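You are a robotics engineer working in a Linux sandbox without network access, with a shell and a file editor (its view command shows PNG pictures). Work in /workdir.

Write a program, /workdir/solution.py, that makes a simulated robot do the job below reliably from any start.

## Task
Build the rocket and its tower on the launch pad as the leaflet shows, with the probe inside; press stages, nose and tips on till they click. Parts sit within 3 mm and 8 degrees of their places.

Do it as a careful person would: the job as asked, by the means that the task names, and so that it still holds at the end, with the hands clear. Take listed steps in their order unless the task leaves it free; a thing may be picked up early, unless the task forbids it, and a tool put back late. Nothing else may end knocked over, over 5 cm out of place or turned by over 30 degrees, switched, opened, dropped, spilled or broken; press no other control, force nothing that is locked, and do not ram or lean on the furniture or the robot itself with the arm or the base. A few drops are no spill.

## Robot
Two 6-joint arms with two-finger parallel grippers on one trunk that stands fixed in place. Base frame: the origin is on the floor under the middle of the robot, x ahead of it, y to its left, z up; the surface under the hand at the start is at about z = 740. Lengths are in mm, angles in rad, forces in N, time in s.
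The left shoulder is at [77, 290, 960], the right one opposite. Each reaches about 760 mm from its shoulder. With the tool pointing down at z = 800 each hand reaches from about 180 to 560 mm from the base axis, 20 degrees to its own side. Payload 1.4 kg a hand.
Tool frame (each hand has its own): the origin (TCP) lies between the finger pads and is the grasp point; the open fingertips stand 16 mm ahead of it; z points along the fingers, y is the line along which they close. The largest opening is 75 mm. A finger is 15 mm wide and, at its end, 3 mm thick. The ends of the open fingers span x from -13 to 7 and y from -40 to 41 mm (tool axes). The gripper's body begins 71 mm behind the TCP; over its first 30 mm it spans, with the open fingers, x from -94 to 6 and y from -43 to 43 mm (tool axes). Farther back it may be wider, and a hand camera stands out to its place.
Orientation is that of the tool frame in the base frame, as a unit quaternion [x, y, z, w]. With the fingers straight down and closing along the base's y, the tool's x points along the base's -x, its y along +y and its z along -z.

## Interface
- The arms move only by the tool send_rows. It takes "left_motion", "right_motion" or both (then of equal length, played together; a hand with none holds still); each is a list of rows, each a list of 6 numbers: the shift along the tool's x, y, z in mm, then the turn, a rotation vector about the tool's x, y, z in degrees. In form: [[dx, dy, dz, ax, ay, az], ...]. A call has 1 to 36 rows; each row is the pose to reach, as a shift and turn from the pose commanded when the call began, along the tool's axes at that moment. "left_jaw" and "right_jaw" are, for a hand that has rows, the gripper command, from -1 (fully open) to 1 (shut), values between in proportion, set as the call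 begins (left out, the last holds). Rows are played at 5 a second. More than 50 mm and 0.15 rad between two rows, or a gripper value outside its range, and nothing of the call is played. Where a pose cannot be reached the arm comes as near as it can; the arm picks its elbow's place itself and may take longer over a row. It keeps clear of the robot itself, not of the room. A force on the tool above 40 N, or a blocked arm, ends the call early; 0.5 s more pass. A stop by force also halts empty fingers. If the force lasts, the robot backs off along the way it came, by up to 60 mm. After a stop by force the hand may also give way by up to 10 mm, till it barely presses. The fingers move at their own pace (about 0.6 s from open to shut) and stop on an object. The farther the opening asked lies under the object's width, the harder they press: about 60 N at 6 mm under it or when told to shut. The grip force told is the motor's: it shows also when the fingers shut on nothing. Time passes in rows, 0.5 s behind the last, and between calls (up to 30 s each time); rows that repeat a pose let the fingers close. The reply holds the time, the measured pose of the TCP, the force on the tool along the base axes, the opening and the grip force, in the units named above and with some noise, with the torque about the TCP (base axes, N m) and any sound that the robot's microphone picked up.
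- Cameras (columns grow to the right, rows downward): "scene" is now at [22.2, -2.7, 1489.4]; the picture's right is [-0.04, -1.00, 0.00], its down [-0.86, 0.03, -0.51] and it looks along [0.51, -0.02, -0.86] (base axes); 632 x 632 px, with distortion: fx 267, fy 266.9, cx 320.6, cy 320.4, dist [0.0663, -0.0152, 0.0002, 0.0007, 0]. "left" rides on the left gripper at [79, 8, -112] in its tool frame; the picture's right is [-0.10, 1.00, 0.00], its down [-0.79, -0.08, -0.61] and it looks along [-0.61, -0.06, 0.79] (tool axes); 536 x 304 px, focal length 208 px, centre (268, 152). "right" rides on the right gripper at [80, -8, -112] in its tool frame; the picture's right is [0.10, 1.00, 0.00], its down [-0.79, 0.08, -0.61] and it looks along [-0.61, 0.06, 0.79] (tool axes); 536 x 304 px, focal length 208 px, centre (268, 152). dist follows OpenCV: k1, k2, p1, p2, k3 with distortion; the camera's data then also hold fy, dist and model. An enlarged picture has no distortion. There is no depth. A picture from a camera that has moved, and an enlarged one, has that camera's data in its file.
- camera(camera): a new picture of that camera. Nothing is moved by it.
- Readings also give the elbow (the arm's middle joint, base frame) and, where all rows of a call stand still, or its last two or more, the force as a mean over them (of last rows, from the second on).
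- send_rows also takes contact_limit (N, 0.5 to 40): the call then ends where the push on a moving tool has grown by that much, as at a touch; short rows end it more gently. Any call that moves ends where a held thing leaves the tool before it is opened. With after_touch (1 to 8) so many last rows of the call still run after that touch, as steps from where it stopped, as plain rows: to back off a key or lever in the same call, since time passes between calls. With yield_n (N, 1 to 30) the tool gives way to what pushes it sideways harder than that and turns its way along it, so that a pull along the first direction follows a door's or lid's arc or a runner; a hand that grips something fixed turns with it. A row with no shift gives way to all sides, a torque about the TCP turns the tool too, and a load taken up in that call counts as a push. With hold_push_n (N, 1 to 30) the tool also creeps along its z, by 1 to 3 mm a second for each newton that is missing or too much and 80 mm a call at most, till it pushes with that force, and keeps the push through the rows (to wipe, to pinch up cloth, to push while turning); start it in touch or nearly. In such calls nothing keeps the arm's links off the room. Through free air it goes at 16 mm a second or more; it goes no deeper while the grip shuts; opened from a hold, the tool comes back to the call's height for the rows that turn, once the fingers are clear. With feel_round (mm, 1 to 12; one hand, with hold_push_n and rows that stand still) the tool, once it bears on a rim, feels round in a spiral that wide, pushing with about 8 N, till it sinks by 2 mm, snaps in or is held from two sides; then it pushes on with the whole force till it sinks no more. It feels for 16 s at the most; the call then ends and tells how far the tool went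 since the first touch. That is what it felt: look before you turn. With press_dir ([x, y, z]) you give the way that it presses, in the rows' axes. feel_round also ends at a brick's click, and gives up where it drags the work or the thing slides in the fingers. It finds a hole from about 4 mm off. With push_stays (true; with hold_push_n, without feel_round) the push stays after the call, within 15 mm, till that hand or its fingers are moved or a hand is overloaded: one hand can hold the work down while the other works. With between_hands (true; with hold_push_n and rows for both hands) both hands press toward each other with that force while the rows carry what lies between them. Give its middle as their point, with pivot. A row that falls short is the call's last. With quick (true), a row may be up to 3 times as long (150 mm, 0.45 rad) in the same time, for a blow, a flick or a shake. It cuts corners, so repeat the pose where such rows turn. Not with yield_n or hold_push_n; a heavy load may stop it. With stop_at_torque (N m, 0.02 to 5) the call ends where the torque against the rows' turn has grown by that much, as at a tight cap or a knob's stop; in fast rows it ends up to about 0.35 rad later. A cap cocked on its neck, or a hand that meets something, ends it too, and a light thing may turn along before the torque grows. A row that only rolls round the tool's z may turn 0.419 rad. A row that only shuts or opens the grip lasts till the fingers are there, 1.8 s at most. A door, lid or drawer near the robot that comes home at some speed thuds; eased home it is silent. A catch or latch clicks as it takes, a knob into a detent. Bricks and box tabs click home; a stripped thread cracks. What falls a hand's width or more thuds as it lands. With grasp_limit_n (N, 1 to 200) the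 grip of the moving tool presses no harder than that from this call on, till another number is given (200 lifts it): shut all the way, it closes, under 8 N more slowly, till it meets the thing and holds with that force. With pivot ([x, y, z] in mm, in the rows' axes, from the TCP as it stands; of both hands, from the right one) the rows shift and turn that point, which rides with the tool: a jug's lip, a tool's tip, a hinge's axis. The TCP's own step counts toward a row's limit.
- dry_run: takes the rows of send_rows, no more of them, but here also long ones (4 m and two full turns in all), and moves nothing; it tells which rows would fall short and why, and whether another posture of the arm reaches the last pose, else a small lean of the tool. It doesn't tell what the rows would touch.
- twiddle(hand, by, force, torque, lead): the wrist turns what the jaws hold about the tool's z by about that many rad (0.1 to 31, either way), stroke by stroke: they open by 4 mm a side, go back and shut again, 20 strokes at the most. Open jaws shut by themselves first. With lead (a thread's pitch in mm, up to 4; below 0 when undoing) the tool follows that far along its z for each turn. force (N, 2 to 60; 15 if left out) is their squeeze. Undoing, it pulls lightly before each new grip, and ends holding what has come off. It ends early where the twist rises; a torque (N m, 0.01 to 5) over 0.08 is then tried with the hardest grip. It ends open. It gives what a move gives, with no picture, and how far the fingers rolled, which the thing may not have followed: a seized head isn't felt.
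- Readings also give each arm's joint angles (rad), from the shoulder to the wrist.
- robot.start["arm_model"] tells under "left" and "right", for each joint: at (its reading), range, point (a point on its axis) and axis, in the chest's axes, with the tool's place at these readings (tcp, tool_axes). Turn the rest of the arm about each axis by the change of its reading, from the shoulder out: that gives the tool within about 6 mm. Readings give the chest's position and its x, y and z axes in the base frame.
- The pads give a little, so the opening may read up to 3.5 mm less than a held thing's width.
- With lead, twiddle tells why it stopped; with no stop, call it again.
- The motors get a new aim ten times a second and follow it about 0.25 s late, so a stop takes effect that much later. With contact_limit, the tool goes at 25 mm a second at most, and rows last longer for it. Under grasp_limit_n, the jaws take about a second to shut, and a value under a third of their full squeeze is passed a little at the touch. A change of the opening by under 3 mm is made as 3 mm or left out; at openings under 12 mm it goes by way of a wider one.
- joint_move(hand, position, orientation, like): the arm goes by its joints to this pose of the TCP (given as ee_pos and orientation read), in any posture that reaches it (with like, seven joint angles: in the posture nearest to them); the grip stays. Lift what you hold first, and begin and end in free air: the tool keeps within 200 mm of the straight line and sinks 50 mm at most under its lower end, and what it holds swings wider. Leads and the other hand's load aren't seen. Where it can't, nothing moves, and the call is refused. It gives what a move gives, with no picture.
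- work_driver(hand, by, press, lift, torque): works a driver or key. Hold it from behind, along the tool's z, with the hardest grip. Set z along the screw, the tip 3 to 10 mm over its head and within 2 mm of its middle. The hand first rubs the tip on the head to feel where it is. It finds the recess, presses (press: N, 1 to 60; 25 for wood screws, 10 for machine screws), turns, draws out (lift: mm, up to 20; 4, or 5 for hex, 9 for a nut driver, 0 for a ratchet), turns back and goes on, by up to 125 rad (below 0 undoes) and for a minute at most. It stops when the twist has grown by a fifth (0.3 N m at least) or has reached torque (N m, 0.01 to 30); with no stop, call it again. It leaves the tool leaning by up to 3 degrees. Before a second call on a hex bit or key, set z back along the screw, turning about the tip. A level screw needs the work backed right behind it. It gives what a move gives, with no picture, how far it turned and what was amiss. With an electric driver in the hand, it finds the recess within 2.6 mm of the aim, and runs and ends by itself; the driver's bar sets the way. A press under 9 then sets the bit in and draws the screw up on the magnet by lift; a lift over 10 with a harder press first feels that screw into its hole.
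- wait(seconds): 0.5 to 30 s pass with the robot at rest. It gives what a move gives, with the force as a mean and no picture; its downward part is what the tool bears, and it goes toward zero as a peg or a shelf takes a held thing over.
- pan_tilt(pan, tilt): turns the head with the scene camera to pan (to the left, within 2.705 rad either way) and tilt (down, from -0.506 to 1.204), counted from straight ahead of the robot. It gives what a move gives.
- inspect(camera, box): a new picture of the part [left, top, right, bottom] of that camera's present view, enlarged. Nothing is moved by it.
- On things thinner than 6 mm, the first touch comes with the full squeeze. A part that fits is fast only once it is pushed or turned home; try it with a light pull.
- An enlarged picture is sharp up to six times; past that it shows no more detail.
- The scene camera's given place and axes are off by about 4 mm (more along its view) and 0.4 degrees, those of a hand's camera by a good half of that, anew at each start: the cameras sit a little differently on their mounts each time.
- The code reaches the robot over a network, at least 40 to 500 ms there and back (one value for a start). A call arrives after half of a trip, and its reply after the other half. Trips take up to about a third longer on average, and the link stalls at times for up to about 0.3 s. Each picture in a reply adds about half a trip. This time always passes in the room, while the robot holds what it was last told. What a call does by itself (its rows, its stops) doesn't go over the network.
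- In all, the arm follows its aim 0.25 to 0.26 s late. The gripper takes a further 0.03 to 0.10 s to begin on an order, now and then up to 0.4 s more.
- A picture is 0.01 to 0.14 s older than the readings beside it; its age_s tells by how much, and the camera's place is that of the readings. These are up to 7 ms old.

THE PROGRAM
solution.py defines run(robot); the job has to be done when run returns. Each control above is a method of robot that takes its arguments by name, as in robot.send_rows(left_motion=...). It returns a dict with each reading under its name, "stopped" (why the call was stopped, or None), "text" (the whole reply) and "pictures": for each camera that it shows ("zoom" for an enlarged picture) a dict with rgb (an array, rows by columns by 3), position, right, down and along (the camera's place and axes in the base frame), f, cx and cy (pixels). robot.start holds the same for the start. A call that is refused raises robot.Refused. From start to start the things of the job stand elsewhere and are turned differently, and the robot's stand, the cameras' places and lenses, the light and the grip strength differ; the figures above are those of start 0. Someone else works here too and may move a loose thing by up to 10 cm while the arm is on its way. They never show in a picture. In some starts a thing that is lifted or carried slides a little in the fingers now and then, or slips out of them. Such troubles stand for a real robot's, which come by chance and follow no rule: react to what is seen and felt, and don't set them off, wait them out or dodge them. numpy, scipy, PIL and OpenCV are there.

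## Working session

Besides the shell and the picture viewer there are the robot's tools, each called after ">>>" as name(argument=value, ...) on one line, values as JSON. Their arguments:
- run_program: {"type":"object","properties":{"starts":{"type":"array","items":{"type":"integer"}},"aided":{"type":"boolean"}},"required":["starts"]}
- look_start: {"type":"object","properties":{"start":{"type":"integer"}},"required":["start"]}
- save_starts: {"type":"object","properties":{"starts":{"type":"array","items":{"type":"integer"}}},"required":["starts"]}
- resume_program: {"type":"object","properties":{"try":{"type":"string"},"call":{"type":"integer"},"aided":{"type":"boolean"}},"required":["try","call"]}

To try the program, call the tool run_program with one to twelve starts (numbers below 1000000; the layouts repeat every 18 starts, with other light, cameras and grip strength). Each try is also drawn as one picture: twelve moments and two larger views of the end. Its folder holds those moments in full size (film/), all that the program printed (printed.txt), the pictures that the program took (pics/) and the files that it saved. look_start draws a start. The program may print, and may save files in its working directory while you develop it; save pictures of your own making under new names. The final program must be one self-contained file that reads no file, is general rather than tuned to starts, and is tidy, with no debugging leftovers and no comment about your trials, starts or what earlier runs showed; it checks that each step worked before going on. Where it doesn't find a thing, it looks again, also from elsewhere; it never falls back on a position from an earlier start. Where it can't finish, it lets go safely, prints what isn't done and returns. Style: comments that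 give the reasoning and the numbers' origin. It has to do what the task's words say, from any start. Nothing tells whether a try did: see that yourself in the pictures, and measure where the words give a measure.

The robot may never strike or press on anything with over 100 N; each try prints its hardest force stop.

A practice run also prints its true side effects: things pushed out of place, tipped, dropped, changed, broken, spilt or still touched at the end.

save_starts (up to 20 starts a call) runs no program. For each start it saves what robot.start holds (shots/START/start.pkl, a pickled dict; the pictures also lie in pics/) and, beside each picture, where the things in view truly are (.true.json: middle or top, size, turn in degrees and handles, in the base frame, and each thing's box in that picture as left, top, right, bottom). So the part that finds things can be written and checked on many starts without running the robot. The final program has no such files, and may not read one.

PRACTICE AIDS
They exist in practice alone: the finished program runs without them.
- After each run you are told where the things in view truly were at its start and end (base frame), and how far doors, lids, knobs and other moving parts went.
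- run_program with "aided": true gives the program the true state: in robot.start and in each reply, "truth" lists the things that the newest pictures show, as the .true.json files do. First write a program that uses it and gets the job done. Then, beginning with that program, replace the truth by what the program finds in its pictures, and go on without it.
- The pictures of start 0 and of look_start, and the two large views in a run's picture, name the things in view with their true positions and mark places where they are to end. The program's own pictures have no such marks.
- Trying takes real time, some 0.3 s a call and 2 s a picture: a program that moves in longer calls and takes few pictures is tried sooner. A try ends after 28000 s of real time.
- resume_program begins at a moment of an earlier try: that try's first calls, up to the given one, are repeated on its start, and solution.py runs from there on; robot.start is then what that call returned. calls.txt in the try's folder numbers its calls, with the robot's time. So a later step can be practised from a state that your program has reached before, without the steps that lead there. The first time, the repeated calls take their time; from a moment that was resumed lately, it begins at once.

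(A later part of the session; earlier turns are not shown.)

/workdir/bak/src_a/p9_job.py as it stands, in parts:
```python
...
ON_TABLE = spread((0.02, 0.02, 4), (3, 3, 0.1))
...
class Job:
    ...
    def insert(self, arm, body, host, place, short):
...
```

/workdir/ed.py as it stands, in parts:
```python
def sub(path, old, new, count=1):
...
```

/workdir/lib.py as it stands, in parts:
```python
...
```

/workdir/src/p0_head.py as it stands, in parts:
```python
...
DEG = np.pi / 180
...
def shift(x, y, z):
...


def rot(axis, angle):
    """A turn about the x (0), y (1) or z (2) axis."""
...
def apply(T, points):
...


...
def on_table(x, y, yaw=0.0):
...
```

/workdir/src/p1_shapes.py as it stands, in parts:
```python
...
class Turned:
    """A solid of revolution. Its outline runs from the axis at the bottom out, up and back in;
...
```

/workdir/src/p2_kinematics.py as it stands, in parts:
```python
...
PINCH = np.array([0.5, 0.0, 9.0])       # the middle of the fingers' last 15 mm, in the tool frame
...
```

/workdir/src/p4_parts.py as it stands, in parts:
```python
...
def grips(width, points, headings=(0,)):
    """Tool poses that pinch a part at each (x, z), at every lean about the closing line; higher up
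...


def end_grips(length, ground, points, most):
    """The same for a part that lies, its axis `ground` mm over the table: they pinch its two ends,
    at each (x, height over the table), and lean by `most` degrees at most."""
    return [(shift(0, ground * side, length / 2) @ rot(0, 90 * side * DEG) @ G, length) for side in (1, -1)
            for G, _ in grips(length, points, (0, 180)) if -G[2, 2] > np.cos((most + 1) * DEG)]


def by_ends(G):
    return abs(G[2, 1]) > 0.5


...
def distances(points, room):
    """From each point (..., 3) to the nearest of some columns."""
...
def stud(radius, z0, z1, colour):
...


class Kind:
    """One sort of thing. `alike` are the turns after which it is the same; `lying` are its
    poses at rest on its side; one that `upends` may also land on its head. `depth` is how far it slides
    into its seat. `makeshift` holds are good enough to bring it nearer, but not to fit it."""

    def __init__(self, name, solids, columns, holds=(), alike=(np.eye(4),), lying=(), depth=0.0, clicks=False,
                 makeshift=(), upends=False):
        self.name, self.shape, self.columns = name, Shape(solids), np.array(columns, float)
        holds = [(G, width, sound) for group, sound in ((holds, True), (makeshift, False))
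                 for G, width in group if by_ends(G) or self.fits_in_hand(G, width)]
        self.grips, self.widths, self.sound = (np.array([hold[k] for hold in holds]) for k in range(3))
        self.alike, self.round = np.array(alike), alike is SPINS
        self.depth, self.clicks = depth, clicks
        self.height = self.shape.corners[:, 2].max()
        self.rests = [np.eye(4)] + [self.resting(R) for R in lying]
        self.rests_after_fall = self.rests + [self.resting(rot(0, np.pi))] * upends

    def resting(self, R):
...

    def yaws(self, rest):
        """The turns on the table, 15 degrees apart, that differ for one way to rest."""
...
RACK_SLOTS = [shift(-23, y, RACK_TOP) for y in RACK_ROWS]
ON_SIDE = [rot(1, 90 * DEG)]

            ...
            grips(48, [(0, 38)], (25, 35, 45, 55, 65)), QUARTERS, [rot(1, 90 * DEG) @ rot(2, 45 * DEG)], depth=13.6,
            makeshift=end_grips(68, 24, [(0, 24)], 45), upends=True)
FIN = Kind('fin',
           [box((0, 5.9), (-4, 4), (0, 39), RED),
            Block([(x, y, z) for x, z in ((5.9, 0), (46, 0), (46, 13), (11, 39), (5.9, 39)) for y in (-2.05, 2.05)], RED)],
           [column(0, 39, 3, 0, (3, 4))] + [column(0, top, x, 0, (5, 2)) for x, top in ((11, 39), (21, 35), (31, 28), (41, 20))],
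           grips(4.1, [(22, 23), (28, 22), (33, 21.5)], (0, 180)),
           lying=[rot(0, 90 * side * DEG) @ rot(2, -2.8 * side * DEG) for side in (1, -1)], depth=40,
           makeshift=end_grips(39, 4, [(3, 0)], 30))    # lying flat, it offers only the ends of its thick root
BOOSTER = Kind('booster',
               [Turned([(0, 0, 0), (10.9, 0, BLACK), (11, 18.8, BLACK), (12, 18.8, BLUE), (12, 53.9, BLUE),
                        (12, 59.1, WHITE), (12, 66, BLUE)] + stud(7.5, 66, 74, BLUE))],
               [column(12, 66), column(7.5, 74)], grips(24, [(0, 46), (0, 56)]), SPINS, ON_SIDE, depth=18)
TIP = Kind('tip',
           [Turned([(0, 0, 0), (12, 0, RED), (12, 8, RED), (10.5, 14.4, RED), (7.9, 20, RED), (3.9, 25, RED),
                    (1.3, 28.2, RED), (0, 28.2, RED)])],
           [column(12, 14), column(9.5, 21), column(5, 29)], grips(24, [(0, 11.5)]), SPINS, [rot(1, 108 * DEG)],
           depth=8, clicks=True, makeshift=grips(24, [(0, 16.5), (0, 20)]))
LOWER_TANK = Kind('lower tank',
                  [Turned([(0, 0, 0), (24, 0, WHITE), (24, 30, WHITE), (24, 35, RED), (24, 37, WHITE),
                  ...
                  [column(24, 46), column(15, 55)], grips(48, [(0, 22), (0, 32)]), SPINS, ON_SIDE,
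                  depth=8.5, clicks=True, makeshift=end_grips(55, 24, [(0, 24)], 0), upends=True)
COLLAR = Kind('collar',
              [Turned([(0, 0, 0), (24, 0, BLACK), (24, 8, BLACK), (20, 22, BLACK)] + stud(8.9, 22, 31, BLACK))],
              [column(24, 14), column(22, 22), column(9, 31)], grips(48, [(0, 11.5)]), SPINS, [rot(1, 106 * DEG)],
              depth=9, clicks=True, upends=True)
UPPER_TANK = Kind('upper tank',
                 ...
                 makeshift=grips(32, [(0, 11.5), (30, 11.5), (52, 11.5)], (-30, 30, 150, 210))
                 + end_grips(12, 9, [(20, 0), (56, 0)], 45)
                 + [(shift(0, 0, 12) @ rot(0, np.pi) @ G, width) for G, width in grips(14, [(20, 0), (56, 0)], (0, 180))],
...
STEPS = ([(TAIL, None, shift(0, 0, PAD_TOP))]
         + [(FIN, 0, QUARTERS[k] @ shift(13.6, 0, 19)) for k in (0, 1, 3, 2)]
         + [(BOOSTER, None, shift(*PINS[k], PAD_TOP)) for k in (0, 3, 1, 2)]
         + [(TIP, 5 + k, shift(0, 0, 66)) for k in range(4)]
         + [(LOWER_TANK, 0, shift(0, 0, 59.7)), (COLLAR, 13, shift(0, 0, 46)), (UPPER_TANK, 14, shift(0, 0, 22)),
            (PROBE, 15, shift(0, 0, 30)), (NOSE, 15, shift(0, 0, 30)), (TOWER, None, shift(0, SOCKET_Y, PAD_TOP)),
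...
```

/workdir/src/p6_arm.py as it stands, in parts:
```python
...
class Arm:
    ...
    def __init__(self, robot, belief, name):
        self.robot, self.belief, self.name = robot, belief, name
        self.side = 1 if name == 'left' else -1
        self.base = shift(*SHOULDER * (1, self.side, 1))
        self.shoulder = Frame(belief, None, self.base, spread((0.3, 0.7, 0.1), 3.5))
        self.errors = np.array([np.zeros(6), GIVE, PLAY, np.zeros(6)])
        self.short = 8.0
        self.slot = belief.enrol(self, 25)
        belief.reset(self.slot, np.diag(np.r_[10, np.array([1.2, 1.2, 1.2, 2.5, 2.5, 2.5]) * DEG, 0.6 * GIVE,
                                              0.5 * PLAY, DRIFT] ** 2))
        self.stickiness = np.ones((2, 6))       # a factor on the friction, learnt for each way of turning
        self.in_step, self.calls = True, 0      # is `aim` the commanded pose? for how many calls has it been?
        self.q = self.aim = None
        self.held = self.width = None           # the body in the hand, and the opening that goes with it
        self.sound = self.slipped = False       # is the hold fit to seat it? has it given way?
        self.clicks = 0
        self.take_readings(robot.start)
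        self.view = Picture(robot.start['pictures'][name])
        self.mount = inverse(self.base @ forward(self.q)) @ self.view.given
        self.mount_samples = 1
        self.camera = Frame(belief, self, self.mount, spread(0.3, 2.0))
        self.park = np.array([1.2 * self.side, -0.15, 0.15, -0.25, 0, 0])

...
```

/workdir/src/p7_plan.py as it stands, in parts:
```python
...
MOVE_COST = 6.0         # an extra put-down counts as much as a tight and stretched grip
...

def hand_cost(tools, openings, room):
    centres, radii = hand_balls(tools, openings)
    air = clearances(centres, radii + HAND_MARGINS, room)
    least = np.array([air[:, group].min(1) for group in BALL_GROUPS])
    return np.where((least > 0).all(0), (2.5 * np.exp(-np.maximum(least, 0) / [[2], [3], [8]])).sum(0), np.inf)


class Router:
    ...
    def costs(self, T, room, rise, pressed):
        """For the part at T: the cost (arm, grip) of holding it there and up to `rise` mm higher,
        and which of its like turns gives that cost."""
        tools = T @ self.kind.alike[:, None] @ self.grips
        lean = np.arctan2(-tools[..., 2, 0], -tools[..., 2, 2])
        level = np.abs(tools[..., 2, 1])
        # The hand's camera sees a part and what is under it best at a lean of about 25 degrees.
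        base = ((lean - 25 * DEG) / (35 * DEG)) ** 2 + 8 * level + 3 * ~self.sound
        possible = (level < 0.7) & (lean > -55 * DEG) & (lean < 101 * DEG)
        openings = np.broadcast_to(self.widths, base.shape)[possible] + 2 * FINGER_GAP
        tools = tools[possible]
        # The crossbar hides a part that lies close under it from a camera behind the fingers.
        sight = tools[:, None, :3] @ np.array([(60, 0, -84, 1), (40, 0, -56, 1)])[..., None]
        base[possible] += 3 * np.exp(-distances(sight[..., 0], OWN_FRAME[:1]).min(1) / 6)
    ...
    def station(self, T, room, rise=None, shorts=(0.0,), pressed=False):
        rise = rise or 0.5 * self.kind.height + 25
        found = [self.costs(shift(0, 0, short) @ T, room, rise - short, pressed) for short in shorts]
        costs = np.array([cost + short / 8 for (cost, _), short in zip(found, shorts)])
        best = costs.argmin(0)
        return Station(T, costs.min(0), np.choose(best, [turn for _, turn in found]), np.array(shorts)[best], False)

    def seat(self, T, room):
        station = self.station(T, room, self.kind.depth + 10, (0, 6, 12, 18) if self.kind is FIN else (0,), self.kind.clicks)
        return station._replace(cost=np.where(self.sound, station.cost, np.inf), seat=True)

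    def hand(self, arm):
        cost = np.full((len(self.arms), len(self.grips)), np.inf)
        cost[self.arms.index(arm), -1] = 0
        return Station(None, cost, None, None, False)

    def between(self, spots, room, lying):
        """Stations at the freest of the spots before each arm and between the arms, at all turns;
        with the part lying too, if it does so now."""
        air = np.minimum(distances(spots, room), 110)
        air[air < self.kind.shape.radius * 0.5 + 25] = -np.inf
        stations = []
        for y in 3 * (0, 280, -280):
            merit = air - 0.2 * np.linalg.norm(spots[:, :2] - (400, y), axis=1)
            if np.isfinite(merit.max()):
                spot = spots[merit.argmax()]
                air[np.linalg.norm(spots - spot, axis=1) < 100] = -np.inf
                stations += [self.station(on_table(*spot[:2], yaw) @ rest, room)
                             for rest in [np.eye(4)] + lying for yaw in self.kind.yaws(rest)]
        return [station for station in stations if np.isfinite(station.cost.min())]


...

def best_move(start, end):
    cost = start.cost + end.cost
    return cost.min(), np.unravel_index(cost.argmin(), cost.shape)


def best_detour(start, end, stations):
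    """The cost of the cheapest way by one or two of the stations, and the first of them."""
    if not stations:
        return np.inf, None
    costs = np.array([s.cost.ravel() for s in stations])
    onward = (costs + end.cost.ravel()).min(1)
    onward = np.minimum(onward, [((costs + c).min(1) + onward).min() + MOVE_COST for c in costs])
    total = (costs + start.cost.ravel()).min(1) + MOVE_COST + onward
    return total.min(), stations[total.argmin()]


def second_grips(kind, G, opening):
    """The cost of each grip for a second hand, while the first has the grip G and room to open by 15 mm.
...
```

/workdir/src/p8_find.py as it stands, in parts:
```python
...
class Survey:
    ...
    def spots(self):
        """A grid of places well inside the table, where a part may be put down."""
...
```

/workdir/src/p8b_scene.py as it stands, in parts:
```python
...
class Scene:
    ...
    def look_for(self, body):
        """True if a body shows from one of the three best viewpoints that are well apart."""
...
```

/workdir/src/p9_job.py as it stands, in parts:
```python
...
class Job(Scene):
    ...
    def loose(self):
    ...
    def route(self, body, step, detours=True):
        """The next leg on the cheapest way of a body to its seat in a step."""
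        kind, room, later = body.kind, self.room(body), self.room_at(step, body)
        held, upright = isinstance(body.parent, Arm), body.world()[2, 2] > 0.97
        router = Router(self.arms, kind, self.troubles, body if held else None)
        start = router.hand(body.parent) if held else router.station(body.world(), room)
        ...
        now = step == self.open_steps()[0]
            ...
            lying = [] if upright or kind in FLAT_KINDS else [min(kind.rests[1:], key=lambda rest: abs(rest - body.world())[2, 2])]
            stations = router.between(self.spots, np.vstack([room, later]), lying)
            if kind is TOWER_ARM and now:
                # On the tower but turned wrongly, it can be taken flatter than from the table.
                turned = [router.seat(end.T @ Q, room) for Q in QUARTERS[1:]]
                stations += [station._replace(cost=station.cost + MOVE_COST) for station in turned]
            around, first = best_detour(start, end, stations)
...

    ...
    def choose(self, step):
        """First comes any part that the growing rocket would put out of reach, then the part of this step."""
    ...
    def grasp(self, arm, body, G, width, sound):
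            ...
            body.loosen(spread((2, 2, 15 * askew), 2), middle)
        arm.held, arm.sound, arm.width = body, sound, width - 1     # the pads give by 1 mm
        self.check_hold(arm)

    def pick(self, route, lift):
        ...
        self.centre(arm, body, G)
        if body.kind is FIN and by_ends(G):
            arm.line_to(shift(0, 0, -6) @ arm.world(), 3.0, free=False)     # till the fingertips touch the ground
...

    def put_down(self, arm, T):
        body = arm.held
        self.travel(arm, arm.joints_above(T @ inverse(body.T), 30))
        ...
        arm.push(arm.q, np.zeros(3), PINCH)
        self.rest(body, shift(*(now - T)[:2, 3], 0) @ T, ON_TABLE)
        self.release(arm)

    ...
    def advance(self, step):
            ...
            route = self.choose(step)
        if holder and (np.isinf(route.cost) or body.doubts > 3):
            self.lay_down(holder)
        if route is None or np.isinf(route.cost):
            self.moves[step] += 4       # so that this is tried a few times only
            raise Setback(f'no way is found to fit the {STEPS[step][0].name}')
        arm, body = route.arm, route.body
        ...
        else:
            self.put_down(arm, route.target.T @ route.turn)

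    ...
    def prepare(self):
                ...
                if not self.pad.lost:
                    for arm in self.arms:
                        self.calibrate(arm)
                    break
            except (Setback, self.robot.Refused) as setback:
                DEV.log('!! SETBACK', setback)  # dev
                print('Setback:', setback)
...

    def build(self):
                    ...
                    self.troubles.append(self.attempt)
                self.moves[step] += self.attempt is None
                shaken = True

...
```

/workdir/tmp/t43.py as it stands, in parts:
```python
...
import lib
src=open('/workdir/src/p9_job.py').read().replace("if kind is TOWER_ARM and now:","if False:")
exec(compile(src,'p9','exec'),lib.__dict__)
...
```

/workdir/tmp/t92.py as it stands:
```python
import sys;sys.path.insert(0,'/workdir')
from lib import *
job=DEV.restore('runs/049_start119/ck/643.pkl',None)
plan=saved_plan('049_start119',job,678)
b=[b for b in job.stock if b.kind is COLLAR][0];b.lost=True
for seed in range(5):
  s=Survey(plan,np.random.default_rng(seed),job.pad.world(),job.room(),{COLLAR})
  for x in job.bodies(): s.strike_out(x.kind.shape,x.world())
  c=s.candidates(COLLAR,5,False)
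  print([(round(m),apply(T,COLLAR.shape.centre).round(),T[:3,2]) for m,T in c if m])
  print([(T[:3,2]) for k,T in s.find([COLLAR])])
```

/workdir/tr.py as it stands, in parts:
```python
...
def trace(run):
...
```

```bash
cd /workdir; grep -A14 -E "found (collar|upper tank|lower tank|tip) .*\] -(1.0|0.[0-9]+) was -" runs/04[1236]*/log.txt | grep -E "found|pic [0-9]+ [a-z]+:[0-9/.]+$" | cut -c1-110 | head -40
```

```text
runs/042_start10/log.txt:  found lower tank [447.85 423.48 764.  ] -0.0 was -
runs/042_start10/log.txt-      pic 43 lowek:391/0.95/1.4
runs/042_start10/log.txt-      pic 44 lowek:352/0.91/0.6
runs/046_start0/log.txt:  found tip [ 656.29 -400.22  754.44] -0.31 was -
runs/046_start0/log.txt-      pic 90 tipp:41/0.85/0.4
runs/046_start0/log.txt-      pic 91 tipp:79/0.91/1.0
runs/046_start0/log.txt-      pic 92 tipp:41/1.00/0.2
runs/046_start0/log.txt-      pic 93 tipp:78/0.88/0.4
runs/046_start0/log.txt-      pic 94 tipp:75/0.84/0.3
runs/046_start0/log.txt:  found tip [ 550.08 -257.21  754.44] -0.31 was -
runs/046_start0/log.txt-      pic 146 tipp:94/0.78/1.1
runs/046_start0/log.txt-      pic 148 tipp:86/0.80/0.6
runs/046_start0/log.txt-      pic 149 tipp:63/0.78/0.3
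runs/046_start0/log.txt:  found collar [834.71 496.11 765.29] -0.28 was -
runs/046_start0/log.txt-!! SETBACK no way is found to fit the collar
runs/046_start0/log.txt-!! SETBACK no way is found to fit the collar
runs/046_start0/log.txt-!! SETBACK no way is found to fit the collar
runs/046_start0/log.txt-!! SETBACK no way is found to fit the collar
runs/046_start2/log.txt:  found tip [ 564.2  -110.79  754.44] -0.31 was -
runs/046_start2/log.txt-      pic 78 tipp:65/0.86/0.3
runs/046_start2/log.txt-      pic 79 tipp:71/0.94/0.7
runs/046_start2/log.txt:  found tip [ 420.7  -368.55  754.44] -0.31 was -
runs/046_start2/log.txt-      pic 93 tipp:79/0.90/1.0
runs/046_start2/log.txt-      pic 94 tipp:79/0.88/0.6
runs/046_start2/log.txt-      pic 95 tipp:66/0.94/0.4
runs/046_start4/log.txt:  found lower tank [ 573.64 -141.2   764.  ] -0.0 was -
runs/046_start4/log.txt-      pic 101 lowek:376/0.91/0.8
runs/046_start4/log.txt-      pic 102 lowek:155/0.70/1.4
runs/046_start4/log.txt-      pic 103 lowek:161/0.73/0.3
runs/046_start6/log.txt:  found tip [403.51  37.11 754.44] -0.31 was -
runs/046_start6/log.txt-      pic 71 tipp:78/0.92/1.4
runs/046_start6/log.txt-      pic 73 tipp:79/0.89/0.4
runs/046_start6/log.txt:  found collar [831.78 607.35 765.43] -0.28 was -
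runs/046_start6/log.txt-!! SETBACK no way is found to fit the collar
runs/046_start6/log.txt-      pic 165 collr:37/0.73/0.1
runs/046_start6/log.txt-!! SETBACK no way is found to fit the collar
runs/046_start6/log.txt-      pic 166 collr:37/0.67/0.1
runs/046_start6/log.txt-!! SETBACK no way is found to fit the collar
runs/046_start6/log.txt-      pic 167 collr:36/0.72/0.1
runs/046_start6/log.txt-!! SETBACK no way is found to fit the collar
```

```bash
cd /workdir; cat > tmp/t93.py <<'P'
import sys;sys.path.insert(0,'/workdir')
from tr import trace
for run in ('046_start0','046_start6','046_start7'):
  seen=[]
  for n,name,k,r,e in trace(run):
    for t in r.get('truth') or []:
        if 'collar' in t['name'] and (not seen or seen[-1][1:]!=(t['centre'],t['tilt'])): seen.append((n,t['centre'],t['tilt']))
  print(run,seen[-3:])
P
python3 tmp/t93.py; grep "DROP collar \[" runs/046*/log.txt; python3 - <<'P'
import cv2,numpy as np
ims=[cv2.imread(f'runs/{r}/ov/{n:03d}.jpg') for r,n in (('042_start10',43),('046_start4',101),('046_start0',91),('046_start2',79))]
cv2.imwrite('tmp/m.png',np.vstack([np.hstack(ims[:2]),np.hstack(ims[2:])]))
P
```

```text
046_start0 [(656, [502.0, -33.0, 923.0], 2), (657, [406.0, -38.0, 758.0], 141), (658, [406.0, -39.0, 757.0], 143)]
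046_start6 [(520, [320.0, 344.0, 781.0], 0), (522, [287.0, 360.0, 975.0], 9), (523, [18.0, 533.0, 15.0], 0)]
046_start7 [(1132, [799.0, 727.0, 25.0], 88), (1133, [730.0, 718.0, 17.0], 147), (1134, [729.0, 718.0, 17.0], 144)]
runs/046_start0/log.txt:== DROP collar [498.98 -30.4  907.64] call 656
runs/046_start2/log.txt:== DROP collar [380.54 358.44 990.97] call 636
runs/046_start4/log.txt:== DROP collar [ 386.16   86.95 1042.75] call 433
runs/046_start6/log.txt:== DROP collar [275.19 359.06 960.93] call 522
runs/046_start7/log.txt:== DROP collar [506.25 110.97 963.87] call 1130
```

View /workdir/tmp/m.png

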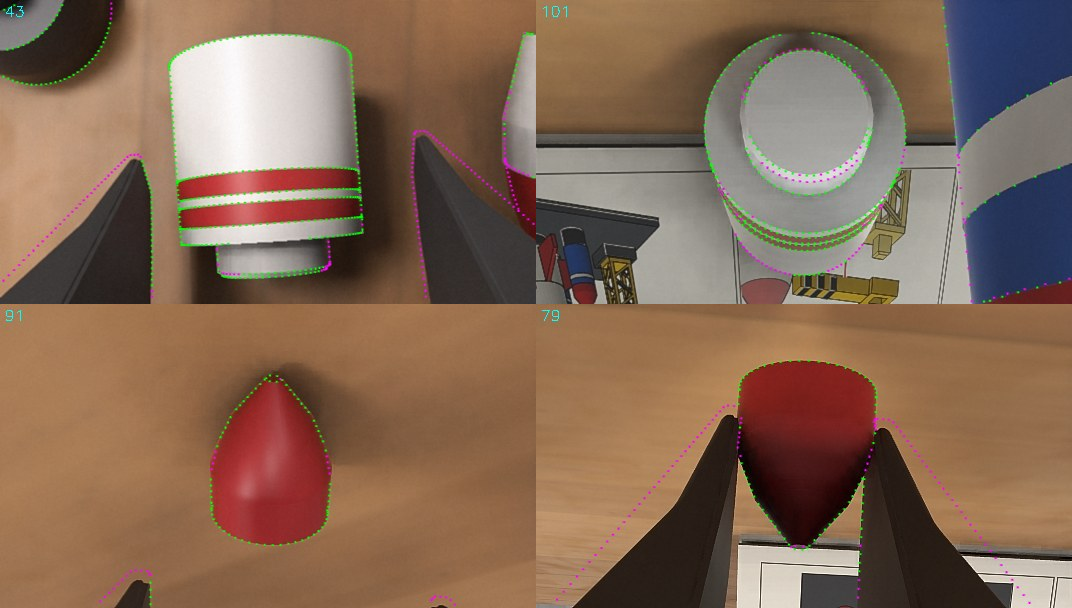

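```bash
cd /workdir; cat runs/04[4589]*/log.txt runs/040*/log.txt | grep "== step" | grep deliver | grep " seat short" | sed -E 's/.*deliver ([a-z ]+) (left|right) cost [0-9.]+ lean (-?[0-9]+).*/\1,\3/' | python3 -c "
import sys,collections,numpy as np
d=collections.defaultdict(list)
for l in sys.stdin:
    a,b=l.strip().split(',');d[a].append(int(b))
for k,v in d.items(): v=sorted(v);print(k,len(v),v[:6],v[-6:])"; grep "== step" runs/046_start7/log.txt | grep "step [56] " | head -8 | cut -c1-120;  grep "== step" runs/046_start2/log.txt | grep "step 9 " | head -14 | cut -c1-120
```

```text
tail 40 [-38, -38, 22, 22, 22, 22] [37, 38, 38, 45, 45, 47]
fin 157 [-16, -16, -15, -15, -15, -15] [45, 45, 45, 46, 46, 46]
booster 152 [21, 22, 22, 22, 22, 22] [60, 60, 61, 62, 67, 67]
tip 152 [21, 21, 21, 21, 21, 22] [47, 51, 52, 53, 54, 54]
lower tank 39 [22, 22, 23, 29, 29, 30] [38, 38, 38, 38, 52, 53]
collar 39 [22, 22, 22, 22, 23, 24] [37, 37, 37, 38, 38, 52]
upper tank 38 [22, 22, 22, 23, 23, 23] [45, 45, 45, 46, 46, 46]
probe 37 [22, 22, 28, 29, 29, 29] [38, 38, 45, 45, 45, 45]
nose 36 [82, 83, 83, 84, 84, 84] [91, 91, 91, 91, 92, 98]
tower 36 [28, 29, 29, 29, 29, 29] [51, 51, 51, 52, 52, 52]
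tower arm 52 [16, 22, 22, 29, 30, 30] [68, 68, 69, 70, 74, 75]
== step 5 pick booster right cost 0.21 lean 22 at [ 519. -154.  805.] seat short 0 t 305 call 61
== step 5 deliver booster right cost 0.19 lean 23 at [439. -41. 818.] seat short 0 t 319 call 72
== step 5 pick booster right cost 0.22 lean 23 at [ 446. -252.  804.] seat short 0 t 381 call 100
== step 5 deliver booster right cost 0.15 lean 22 at [440. -43. 818.] seat short 0 t 398 call 109
== step 6 pick booster right cost 15.25 lean 0 at [457. -74. 773.] table short 0.0 t 505 call 153
== step 6 deliver booster right cost 13.48 lean 0 at [ 425. -288.  760.] table short 0.0 t 541 call 163
== step 6 pick booster right cost 6.6 lean 45 at [ 413. -304.  759.] seat short 0 t 573 call 173
== step 6 deliver booster right cost 4.34 lean -44 at [ 442. -113.  816.] seat short 0 t 586 call 183
== step 9 pick tower arm right cost 13.63 lean 30 at [ 493. -196.  761.] table short 0.0 t 600 call 214
== step 9 deliver tower arm right cost 12.99 lean 31 at [456. 112. 761.] table short 0.0 t 626 call 224
== step 9 pick tip left cost 4.08 lean 38 at [ 381. -175.  761.] seat short 0 t 646 call 233
== step 9 deliver tip left cost 3.38 lean 37 at [585.  18. 840.] seat short 0 t 669 call 245
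== step 9 pick tip right cost 4.48 lean 38 at [ 586. -287.  761.] seat short 0 t 746 call 279
== step 9 deliver tip right cost 3.84 lean 37 at [584.  10. 840.] seat short 0 t 761 call 289
```

```bash
cd /workdir; cat > tmp/e.py <<'E'
from ed import *
P='src/p4_parts.py'
between(P,"def end_grips(","def by_ends",'''def side_grips(width, z, ground, points, most, headings=(0, 180)):
    """The same for a part that lies on its side, its axis `ground` mm over the table: they pinch it at
    the level z and at each (x, height over the table), and lean by `most` degrees at most."""
    return [(shift(0, ground * side, z) @ rot(0, 90 * side * DEG) @ G, width) for side in (1, -1)
            for G, _ in grips(width, points, headings) if -G[2, 2] > np.cos((most + 1) * DEG)]


''')
sub(P,"end_grips(68, 24, [(0, 24)], 45), upends=True)","side_grips(68, 34, 24, [(0, 24)], 45), fallen=ON_HEAD)")
sub(P,"""           makeshift=end_grips(39, 4, [(3, 0)], 30))    # lying flat, it offers only the ends of its thick root
""","""           # Lying flat, it offers only its edges: the ends of its thick root, or the root's back and the blade's tip.
           makeshift=side_grips(39, 19.5, 4, [(3, 0)], 30) + side_grips(46, 6.5, 3, [(23, 0)], 15, (90, 270)),
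           fallen=[rot(1, -90 * DEG)])
""")
sub(P,"makeshift=end_grips(55, 24, [(0, 24)], 0), upends=True)","makeshift=side_grips(55, 27.5, 24, [(0, 24)], 0), fallen=ON_HEAD)")
sub(P,"depth=9, clicks=True, upends=True)","depth=9, clicks=True, fallen=ON_HEAD + [rot(1, 142 * DEG)])")
sub(P,"""clicks=True,
                  upends=True)""","""clicks=True,
                  fallen=ON_HEAD)""")
sub(P,"end_grips(12, 9, [(20, 0), (56, 0)], 45)","side_grips(12, 6, 9, [(20, 0), (56, 0)], 45)")
sub(P,"                 upends=True)","                 fallen=ON_HEAD)")
sub(P,"ON_SIDE = [rot(1, 90 * DEG)]","ON_SIDE, ON_HEAD = [rot(1, 90 * DEG)], [rot(0, np.pi)]")
sub(P,"makeshift=(), upends=False):","makeshift=(), fallen=()):")
sub(P,"self.rests + [self.resting(rot(0, np.pi))] * upends","self.rests + [self.resting(R) for R in fallen]")
sub(P,"""poses at rest on its side; one that `upends` may also land on its head. `depth` is how far it slides
    into its seat.""","""poses at rest on its side, and `fallen` those that only a fall leaves. `depth` is how far it slides
    into its seat.""")
sub(P,"[Turned([(0, 0, 0), (24, 0, BLACK), (24, 8, BLACK), (20, 22, BLACK)] + stud(8.9, 22, 31, BLACK))],",
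"""[Turned([(0, 9, 0), (15.2, 9, BLACK), (15.2, 0, BLACK), (24, 0, BLACK), (24, 8, BLACK), (20, 22, BLACK)]
                      + stud(8.9, 22, 31, BLACK))],""")
J='src/p9_job.py'
sub(J,"if body.kind is FIN and by_ends(G):","if body.kind is FIN and not route.sound:")
R='src/p7_plan.py'
sub(R,"        return station._replace(cost=np.where(self.sound, station.cost, np.inf), seat=True)",
"""        # Leaning back, the camera sees a round part end-on and misses its tilt; near level, it loses a small one.
        lean = lean_of(self.grips)
        blind = self.kind.round & (lean < -20 * DEG) | (self.kind is TIP) & (lean > 62 * DEG)
        cost = np.where(self.sound, station.cost + 1.5 * MOVE_COST * blind, np.inf)
        return station._replace(cost=cost, again=cost, seat=True)""")
sub(R,"        lean = np.arctan2(-tools[..., 2, 0], -tools[..., 2, 2])\n","        lean = lean_of(tools)\n")
sub(R,"def hand_cost(","""def lean_of(tools):
    \"\"\"How far the fingers point forward of straight down, away from the hand's camera.\"\"\"
    return np.arctan2(-tools[..., 2, 0], -tools[..., 2, 2])


def hand_cost(""")
sub(R,"        return Station(T, costs.min(0), np.choose(best, [turn for _, turn in found]), np.array(shorts)[best], False)",
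"""        turn = np.choose(best, [turn for _, turn in found])
        return Station(T, T, costs.min(0), costs.min(0), turn, np.array(shorts)[best], False)""")
sub(R,"return Station(None, cost, None, None, False)","return Station(None, None, cost, None, None, None, False)")
between(R,"    def between(self","def best_move",'''    def between(self, spots, room, lying, tilted):
        """Stations at the freest of the spots before each arm and between the arms, at all turns: with the part
        upright, in the poses `lying`, and in those, `tilted`, from which it drops onto its foot."""
        air = np.minimum(distances(spots, room), 110)
        air[air < self.kind.shape.radius * 0.5 + 25] = -np.inf
        stations = []
        for y in 3 * (0, 280, -280):
            merit = air - 0.2 * np.linalg.norm(spots[:, :2] - (400, y), axis=1)
            if np.isfinite(merit.max()):
                spot = spots[merit.argmax()]
                air[np.linalg.norm(spots - spot, axis=1) < 100] = -np.inf
                for rest in [np.eye(4)] + lying + tilted:
                    here = [self.station(on_table(*spot[:2], yaw) @ rest, room) for yaw in self.kind.yaws(rest)]
                    if rest[2, 2] > 0.99:
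                        upright = here[0]
                    elif rest[2, 2] > 0.8:
                        here = [s._replace(cost=s.cost + 2, rest=upright.T, again=upright.again) for s in here]
                    stations += here
        return [station for station in stations if np.isfinite(station.cost.min())]


# A pose T at which a part may be taken or left, and the one at which it then comes to `rest`. For each arm
# and grip it has a cost, one for taking the part `again`, the like turn of the part that it needs, and how
# far `short` of the pose the part is let go where the fingers cannot follow (a fin).
Station = collections.namedtuple('Station', 'T rest cost again turn short seat')


''')
between(R,"    costs = np.array([s.cost.ravel() for s in stations])","    total = ",'''    costs, again = (np.array([cost.ravel() for cost in part]) for part in zip(*((s.cost, s.again) for s in stations)))
    onward = (again + end.cost.ravel()).min(1)
    onward = np.minimum(onward, [((costs + c).min(1) + onward).min() + MOVE_COST for c in again])
''')
sub(J,"""            stations = router.between(self.spots, np.vstack([room, later]), lying)
""","""            # The hand turns a part by 100 degrees at most; a squat one rights itself from 40 degrees or more.
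            squat = lying and body.fallen and kind.round and kind is not BOOSTER
            tilted = [kind.resting(rot(1, 25 * DEG))] if squat else []
            stations = router.between(self.spots, np.vstack([room, later]), lying, tilted)
""")
sub(J,"station._replace(cost=station.cost + MOVE_COST) for station in turned]","s._replace(cost=s.cost + MOVE_COST, again=s.again + MOVE_COST) for s in turned]")
sub(J,"    def put_down(self, arm, T):\n","    def put_down(self, arm, T, rest):\n")
sub(J,"""        self.rest(body, shift(*(now - T)[:2, 3], 0) @ T, ON_TABLE)
""","""        self.rest(body, shift(*(now - T)[:2, 3], 0) @ rest, ON_TABLE * (1 if np.allclose(T, rest) else 2))
""")
sub(J,"self.put_down(arm, route.target.T @ route.turn)","self.put_down(arm, route.target.T @ route.turn, route.target.rest @ route.turn)")
# give up on a hold
sub('src/p6_arm.py',"        self.clicks = 0\n","        self.clicks = self.setbacks = 0         # clicks heard in all; setbacks with the present hold\n")
sub(J,"arm.held, arm.sound, arm.width = body, sound, width - 1 ","arm.held, arm.sound, arm.setbacks, arm.width = body, sound, 0, width - 1 ")
sub(J,"if holder and (np.isinf(route.cost) or body.doubts > 3):","if holder and (np.isinf(route.cost) or body.doubts > 3 or holder.setbacks > 4):")
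sub(J,"""                self.moves[step] += self.attempt is None
""","""                for arm in self.arms:
                    arm.setbacks += 1
                    arm.sound &= arm.setbacks < 3
                self.moves[step] += self.attempt is None
""")
sub(J,"""            self.moves[step] += 4       # so that this is tried a few times only
""","""            self.moves[step] += 3       # so that this is tried a few times only
            for body in self.loose():
                if body.kind is STEPS[step][0]:     # perhaps it does not lie as it was thought to
                    body.doubts = 0 if self.look_for(body) else 2
""")
E
PYTHONPATH=. python3 tmp/e.py; grep -n "arm.sound\|\.sound" src/p9_job.py | cut -c1-150; cat > tmp/t94.py <<'P'
import sys;sys.path.insert(0,'/workdir')
from lib import *
for G,w,s in zip(FIN.grips,FIN.widths,FIN.sound):
    if not s and G[1,2]>0:
        c=second_grips(FIN,G,w);print(w,G[:3,2],apply(G,PINCH),np.isfinite(c).sum(),round(c.min(),2))
P
OMP_NUM_THREADS=1 python3 tmp/t94.py; OMP_NUM_THREADS=1 python3 tmp/t92.py
```

```text
71:            self.arm.sound = False
166:        self.arm.sound = False
282:        return Route(cost, body, self.arms[i], grip, router.widths[g], router.sound[g], target,
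364:            arm.sound = False
397:        arm.held, arm.sound, arm.setbacks, arm.width = body, sound, 0, width - 1     # the pads give by 1 mm
428:        if body.kind is FIN and not route.sound:
430:        self.grasp(arm, body, G, route.width, route.sound)
438:            arm.sound &= self.look_at(arm, body) or body in self.observe(self.head_picture(self.outline(body)), self.head, [body])
439:            DEV.log('  lifted', arm.sound, twist_of(inverse(before @ G @ shift(*PINCH)) @ body.T @ G @ shift(*PINCH)) / spread(1, 1), arm.opening)
477:        taker.sound &= self.look_at(taker, body)
638:                    arm.sound &= arm.setbacks < 3
39.0 [-0.5   0.87 -0.  ] [ 3.   -9.06 19.5 ] 0 inf
39.0 [-0.38  0.92 -0.  ] [ 3.   -8.65 19.5 ] 0 inf
39.0 [-0.26  0.97 -0.  ] [ 3.   -8.07 19.5 ] 0 inf
39.0 [-0.13  0.99 -0.  ] [ 3.   -7.35 19.5 ] 2 6.99
39.0 [ 0.  1. -0.] [ 3.  -6.5 19.5] 9 1.55
39.0 [ 0.13  0.99 -0.  ] [ 3.   -7.35 19.5 ] 14 0.84
39.0 [ 0.26  0.97 -0.  ] [ 3.   -8.07 19.5 ] 18 0.58
39.0 [ 0.38  0.92 -0.  ] [ 3.   -8.65 19.5 ] 22 0.45
39.0 [ 0.5   0.87 -0.  ] [ 3.   -9.06 19.5 ] 27 0.36
39.0 [ 0.5   0.87 -0.  ] [ 3.   -9.06 19.5 ] 41 0.24
39.0 [ 0.38  0.92 -0.  ] [ 3.   -8.65 19.5 ] 40 0.22
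39.0 [ 0.26  0.97 -0.  ] [ 3.   -8.07 19.5 ] 39 0.2
39.0 [ 0.13  0.99 -0.  ] [ 3.   -7.35 19.5 ] 37 0.19
39.0 [ 0.  1. -0.] [ 3.  -6.5 19.5] 36 0.2
39.0 [-0.13  0.99 -0.  ] [ 3.   -7.35 19.5 ] 33 0.22
39.0 [-0.26  0.97 -0.  ] [ 3.   -8.07 19.5 ] 31 0.26
39.0 [-0.38  0.92 -0.  ] [ 3.   -8.65 19.5 ] 28 0.3
39.0 [-0.5   0.87  0.  ] [ 3.   -9.06 19.5 ] 24 0.88
46.0 [-0.    0.97 -0.26] [23.   -9.07  6.5 ] 0 inf
46.0 [-0.    0.99 -0.13] [23.   -8.35  6.5 ] 8 3.94
46.0 [ 0.  1. -0.] [23.  -7.5  6.5] 20 1.56
46.0 [0.   0.99 0.13] [23.   -8.35  6.5 ] 29 1.03
46.0 [0.   0.97 0.26] [23.   -9.07  6.5 ] 35 0.79
46.0 [0.   0.97 0.26] [23.   -9.07  6.5 ] 49 0.41
46.0 [0.   0.99 0.13] [23.   -8.35  6.5 ] 48 0.4
46.0 [ 0.  1. -0.] [23.  -7.5  6.5] 48 0.41
46.0 [-0.    0.99 -0.13] [23.   -8.35  6.5 ] 46 0.43
46.0 [-0.    0.97 -0.26] [23.   -9.07  6.5 ] 45 0.45
[(1184, array([496.,  85., 765.]), array([-0.24,  0.39,  0.89]))]
[array([ 0.7 ,  0.02, -0.71])]
[(1200, array([496.,  85., 765.]), array([-0.24,  0.39,  0.89]))]
[array([-0.25,  0.38,  0.89])]
[(1013, array([494.,  84., 768.]), array([-0.35,  0.12,  0.93]))]
[array([-0.35,  0.12,  0.93])]
[(1198, array([496.,  85., 765.]), array([-0.24,  0.39,  0.89]))]
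[array([-0.27,  0.23,  0.93])]
[(1153, array([494.,  77., 769.]), array([ 0.73, -0.33, -0.6 ]))]
[array([-0.15,  0.48,  0.86])]
```

```bash
cd /workdir && ls && ls src bak && wc -l src/*.py && cat resumex.sh mk2.sh mkfinal.sh mkh.sh && cat body_h.py
```

```text
__pycache__
bak
body.py
body_drop.py
body_h.py
boxfit.py
bundle.py
dev.py
dims.py
ed.py
exp1.py
exp2.py
exp3.py
exp4.py
exp5.py
exp6.py
final_head.py
final_run.py
hooks.py
kin.py
kin_test.py
lib.py
m.py
mk.sh
mk2.sh
mkfinal.sh
mkh.sh
mont.py
pics
plot.py
pv.py
replay.py
resume.sh
resumeh.sh
resumex.sh
runs
sc.py
shots
solution.py
src
start0
t1.py
t10.py
t11.py
t2.py
t20.py
t21.py
t22.py
t23.py
t24.py
t25.py
t26.py
t27.py
t28.py
t29.py
t3.py
t30.py
t31.py
t32.py
t33.py
t34.py
t35.py
t36.py
t37.py
t38.py
t39.py
t4.py
t40.py
t41.py
t5.py
t6.py
t7.py
t8.py
t9.py
tiles
tj.py
tmp
tools.py
tr.py
truth.py
turnfit.py
v.sh
bak:
body012.py
src_a
src_b
src_c
src_d
src_e
src_f
src_g
src_h
src_i
src_j
src_k
src_l
src_m
src_n

src:
p0_head.py
p1_shapes.py
p2_kinematics.py
p3_edges.py
p4_parts.py
p5_belief.py
p6_arm.py
p7_plan.py
p8_find.py
p8b_scene.py
p9_job.py
    78 src/p0_head.py
   177 src/p1_shapes.py
   120 src/p2_kinematics.py
   162 src/p3_edges.py
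   223 src/p4_parts.py
   179 src/p5_belief.py
   319 src/p6_arm.py
   274 src/p7_plan.py
   283 src/p8_find.py
   308 src/p8b_scene.py
   726 src/p9_job.py
  2849 total
#!/bin/bash
# resumex.sh RUN CALL KIND : goes on from another try's checkpoint, with one loose part of that kind lost
cat > tmp/body_resume.py <<F
def run(robot):
    job=DEV.restore('/workdir/runs/$1/ck/$2.pkl',Spy(robot))
    for arm in job.arms:
        arm.take_readings(robot.start);arm.aim=arm.q;arm.in_step=False;arm.resync()
    b=[b for b in job.loose() if b.kind is $3][0]
    job.rest(b,b.world(),ON_TABLE);b.lost=b.fallen=True
    if $4:
        opened=Job.open_steps;Job.open_steps=lambda s:[k for k in opened(s) if k<$4]
        Job.last_step_for=lambda s,b:([k for k in opened(s) if STEPS[k][0] is b.kind])[-1]
    try:
        job.build()
    except Exception:
        DEV.log(traceback.format_exc());raise
    DEV.log('end',DEV.clock(),job.open_steps())
F
./mk2.sh tmp/body_resume.py
#!/bin/bash
cd /workdir; cat src/p*.py hooks.py $1 > solution.py; python3 -m py_compile solution.py
#!/bin/bash
cd /workdir
python3 - <<'P'
import glob,re
parts=[open('final_head.py').read()]+[open(f).read() for f in sorted(glob.glob('src/p*.py'))]+[open('final_run.py').read()]
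parts=['\n'.join(l for l in p.split('\n') if not l.endswith('# dev')).strip('\n') for p in parts]
s=parts[0]+'\n\n'+'\n\n\n'.join(parts[1:])+'\n'
s=re.sub(r'(?<=\n)\n{3,}','\n\n',s)
s=re.sub(r'\n\n\n(?=    )','\n\n',s)
assert 'DEV' not in s
open('solution.py','w').write(s)
P
python3 -m py_compile solution.py; wc solution.py
#!/bin/bash
# mkh.sh SEED "{step:drops,...}"
cd /workdir; (cat body_h.py; echo "SEED=$1;DO=$2") > tmp/body_h.py; ./mk2.sh tmp/body_h.py
def run(robot):
    import inspect
    job=Job(Spy(robot))
    rng=np.random.default_rng(int(robot.start['left_ee_pos'][0]*10)+int(robot.start['right_ee_pos'][1]*10)%97+SEED)
    harness(job,rng)
    try:
        if job.prepare(): build_on(job)
    except Exception:
        DEV.log(traceback.format_exc());raise
    DEV.log('end',DEV.clock())
def build_on(job):
    while True:
        job.build()
        if not (steps:=job.open_steps()): break
        step=steps[0];print('FAILED',step,STEPS[step][0].name);DEV.log('!! FAILED',step,STEPS[step][0].name)
        job.skip.add(step)
        for k,(_,below,_) in enumerate(STEPS):
            if below in job.skip: job.skip.add(k)
        for arm in job.arms:
            with contextlib.suppress(Setback):
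                if arm.held: job.lay_down(arm)
        for b in job.stock:
            if b.lost and b.kind is STEPS[step][0]: job.stock.remove(b);break
    print('drops',job.drops)
def harness(job,rng):
    import inspect
    if not hasattr(job,'skip'): job.skip=set(range(20))-set(DO);job.drops=[]
    opened=Job.open_steps;send=Arm.send
    Job.open_steps=lambda s:[k for k in opened(s) if k not in s.skip]
    Job.last_step_for=lambda s,b:([k for k in s.open_steps() if STEPS[k][0] is b.kind] or [k for k in range(20) if STEPS[k][0] is b.kind])[-1]
    room_at=Job.room_at
    def room(s,step,body):
        skip=s.skip;s.skip={k for k in skip if k<step}
        try: return room_at(s,step,body)
        finally: s.skip=skip
    Job.room_at=room
    def sender(arm,aims,**options):
        body=arm.held;step=(job.open_steps() or [0])[0]
        if (body and len(aims)>12 and arm.sound and inspect.stack()[2].function=='move' and body.kind is STEPS[step][0] and job.drops.count(step)<DO[step]
                and body.world()[2,2]>.97):
            job.drops.append(step);k=int(rng.integers(3,max(len(aims)-6,6)));job.moves[step]=0
            off=np.r_[0,0,0,rng.uniform(-.35,.35,2),0]
            aims=np.array(aims[:k+3])+np.minimum(np.arange(1,k+4)/k,1)[:,None]**2*off*(k<6)
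            send(arm,aims[:k]);DEV.log('== DROP',body.kind.name,body.world()[:3,3],'call',DEV.calls)
            send(arm,aims[k:k+3],**arm.jaw(arm.opening+10))
            arm.aim,arm.in_step=arm.q,False;arm.resync();arm.slipped=True
            raise Mishap(f'DROP {body.kind.name}')
        return send(arm,aims,**options)
    Arm.send=sender
```

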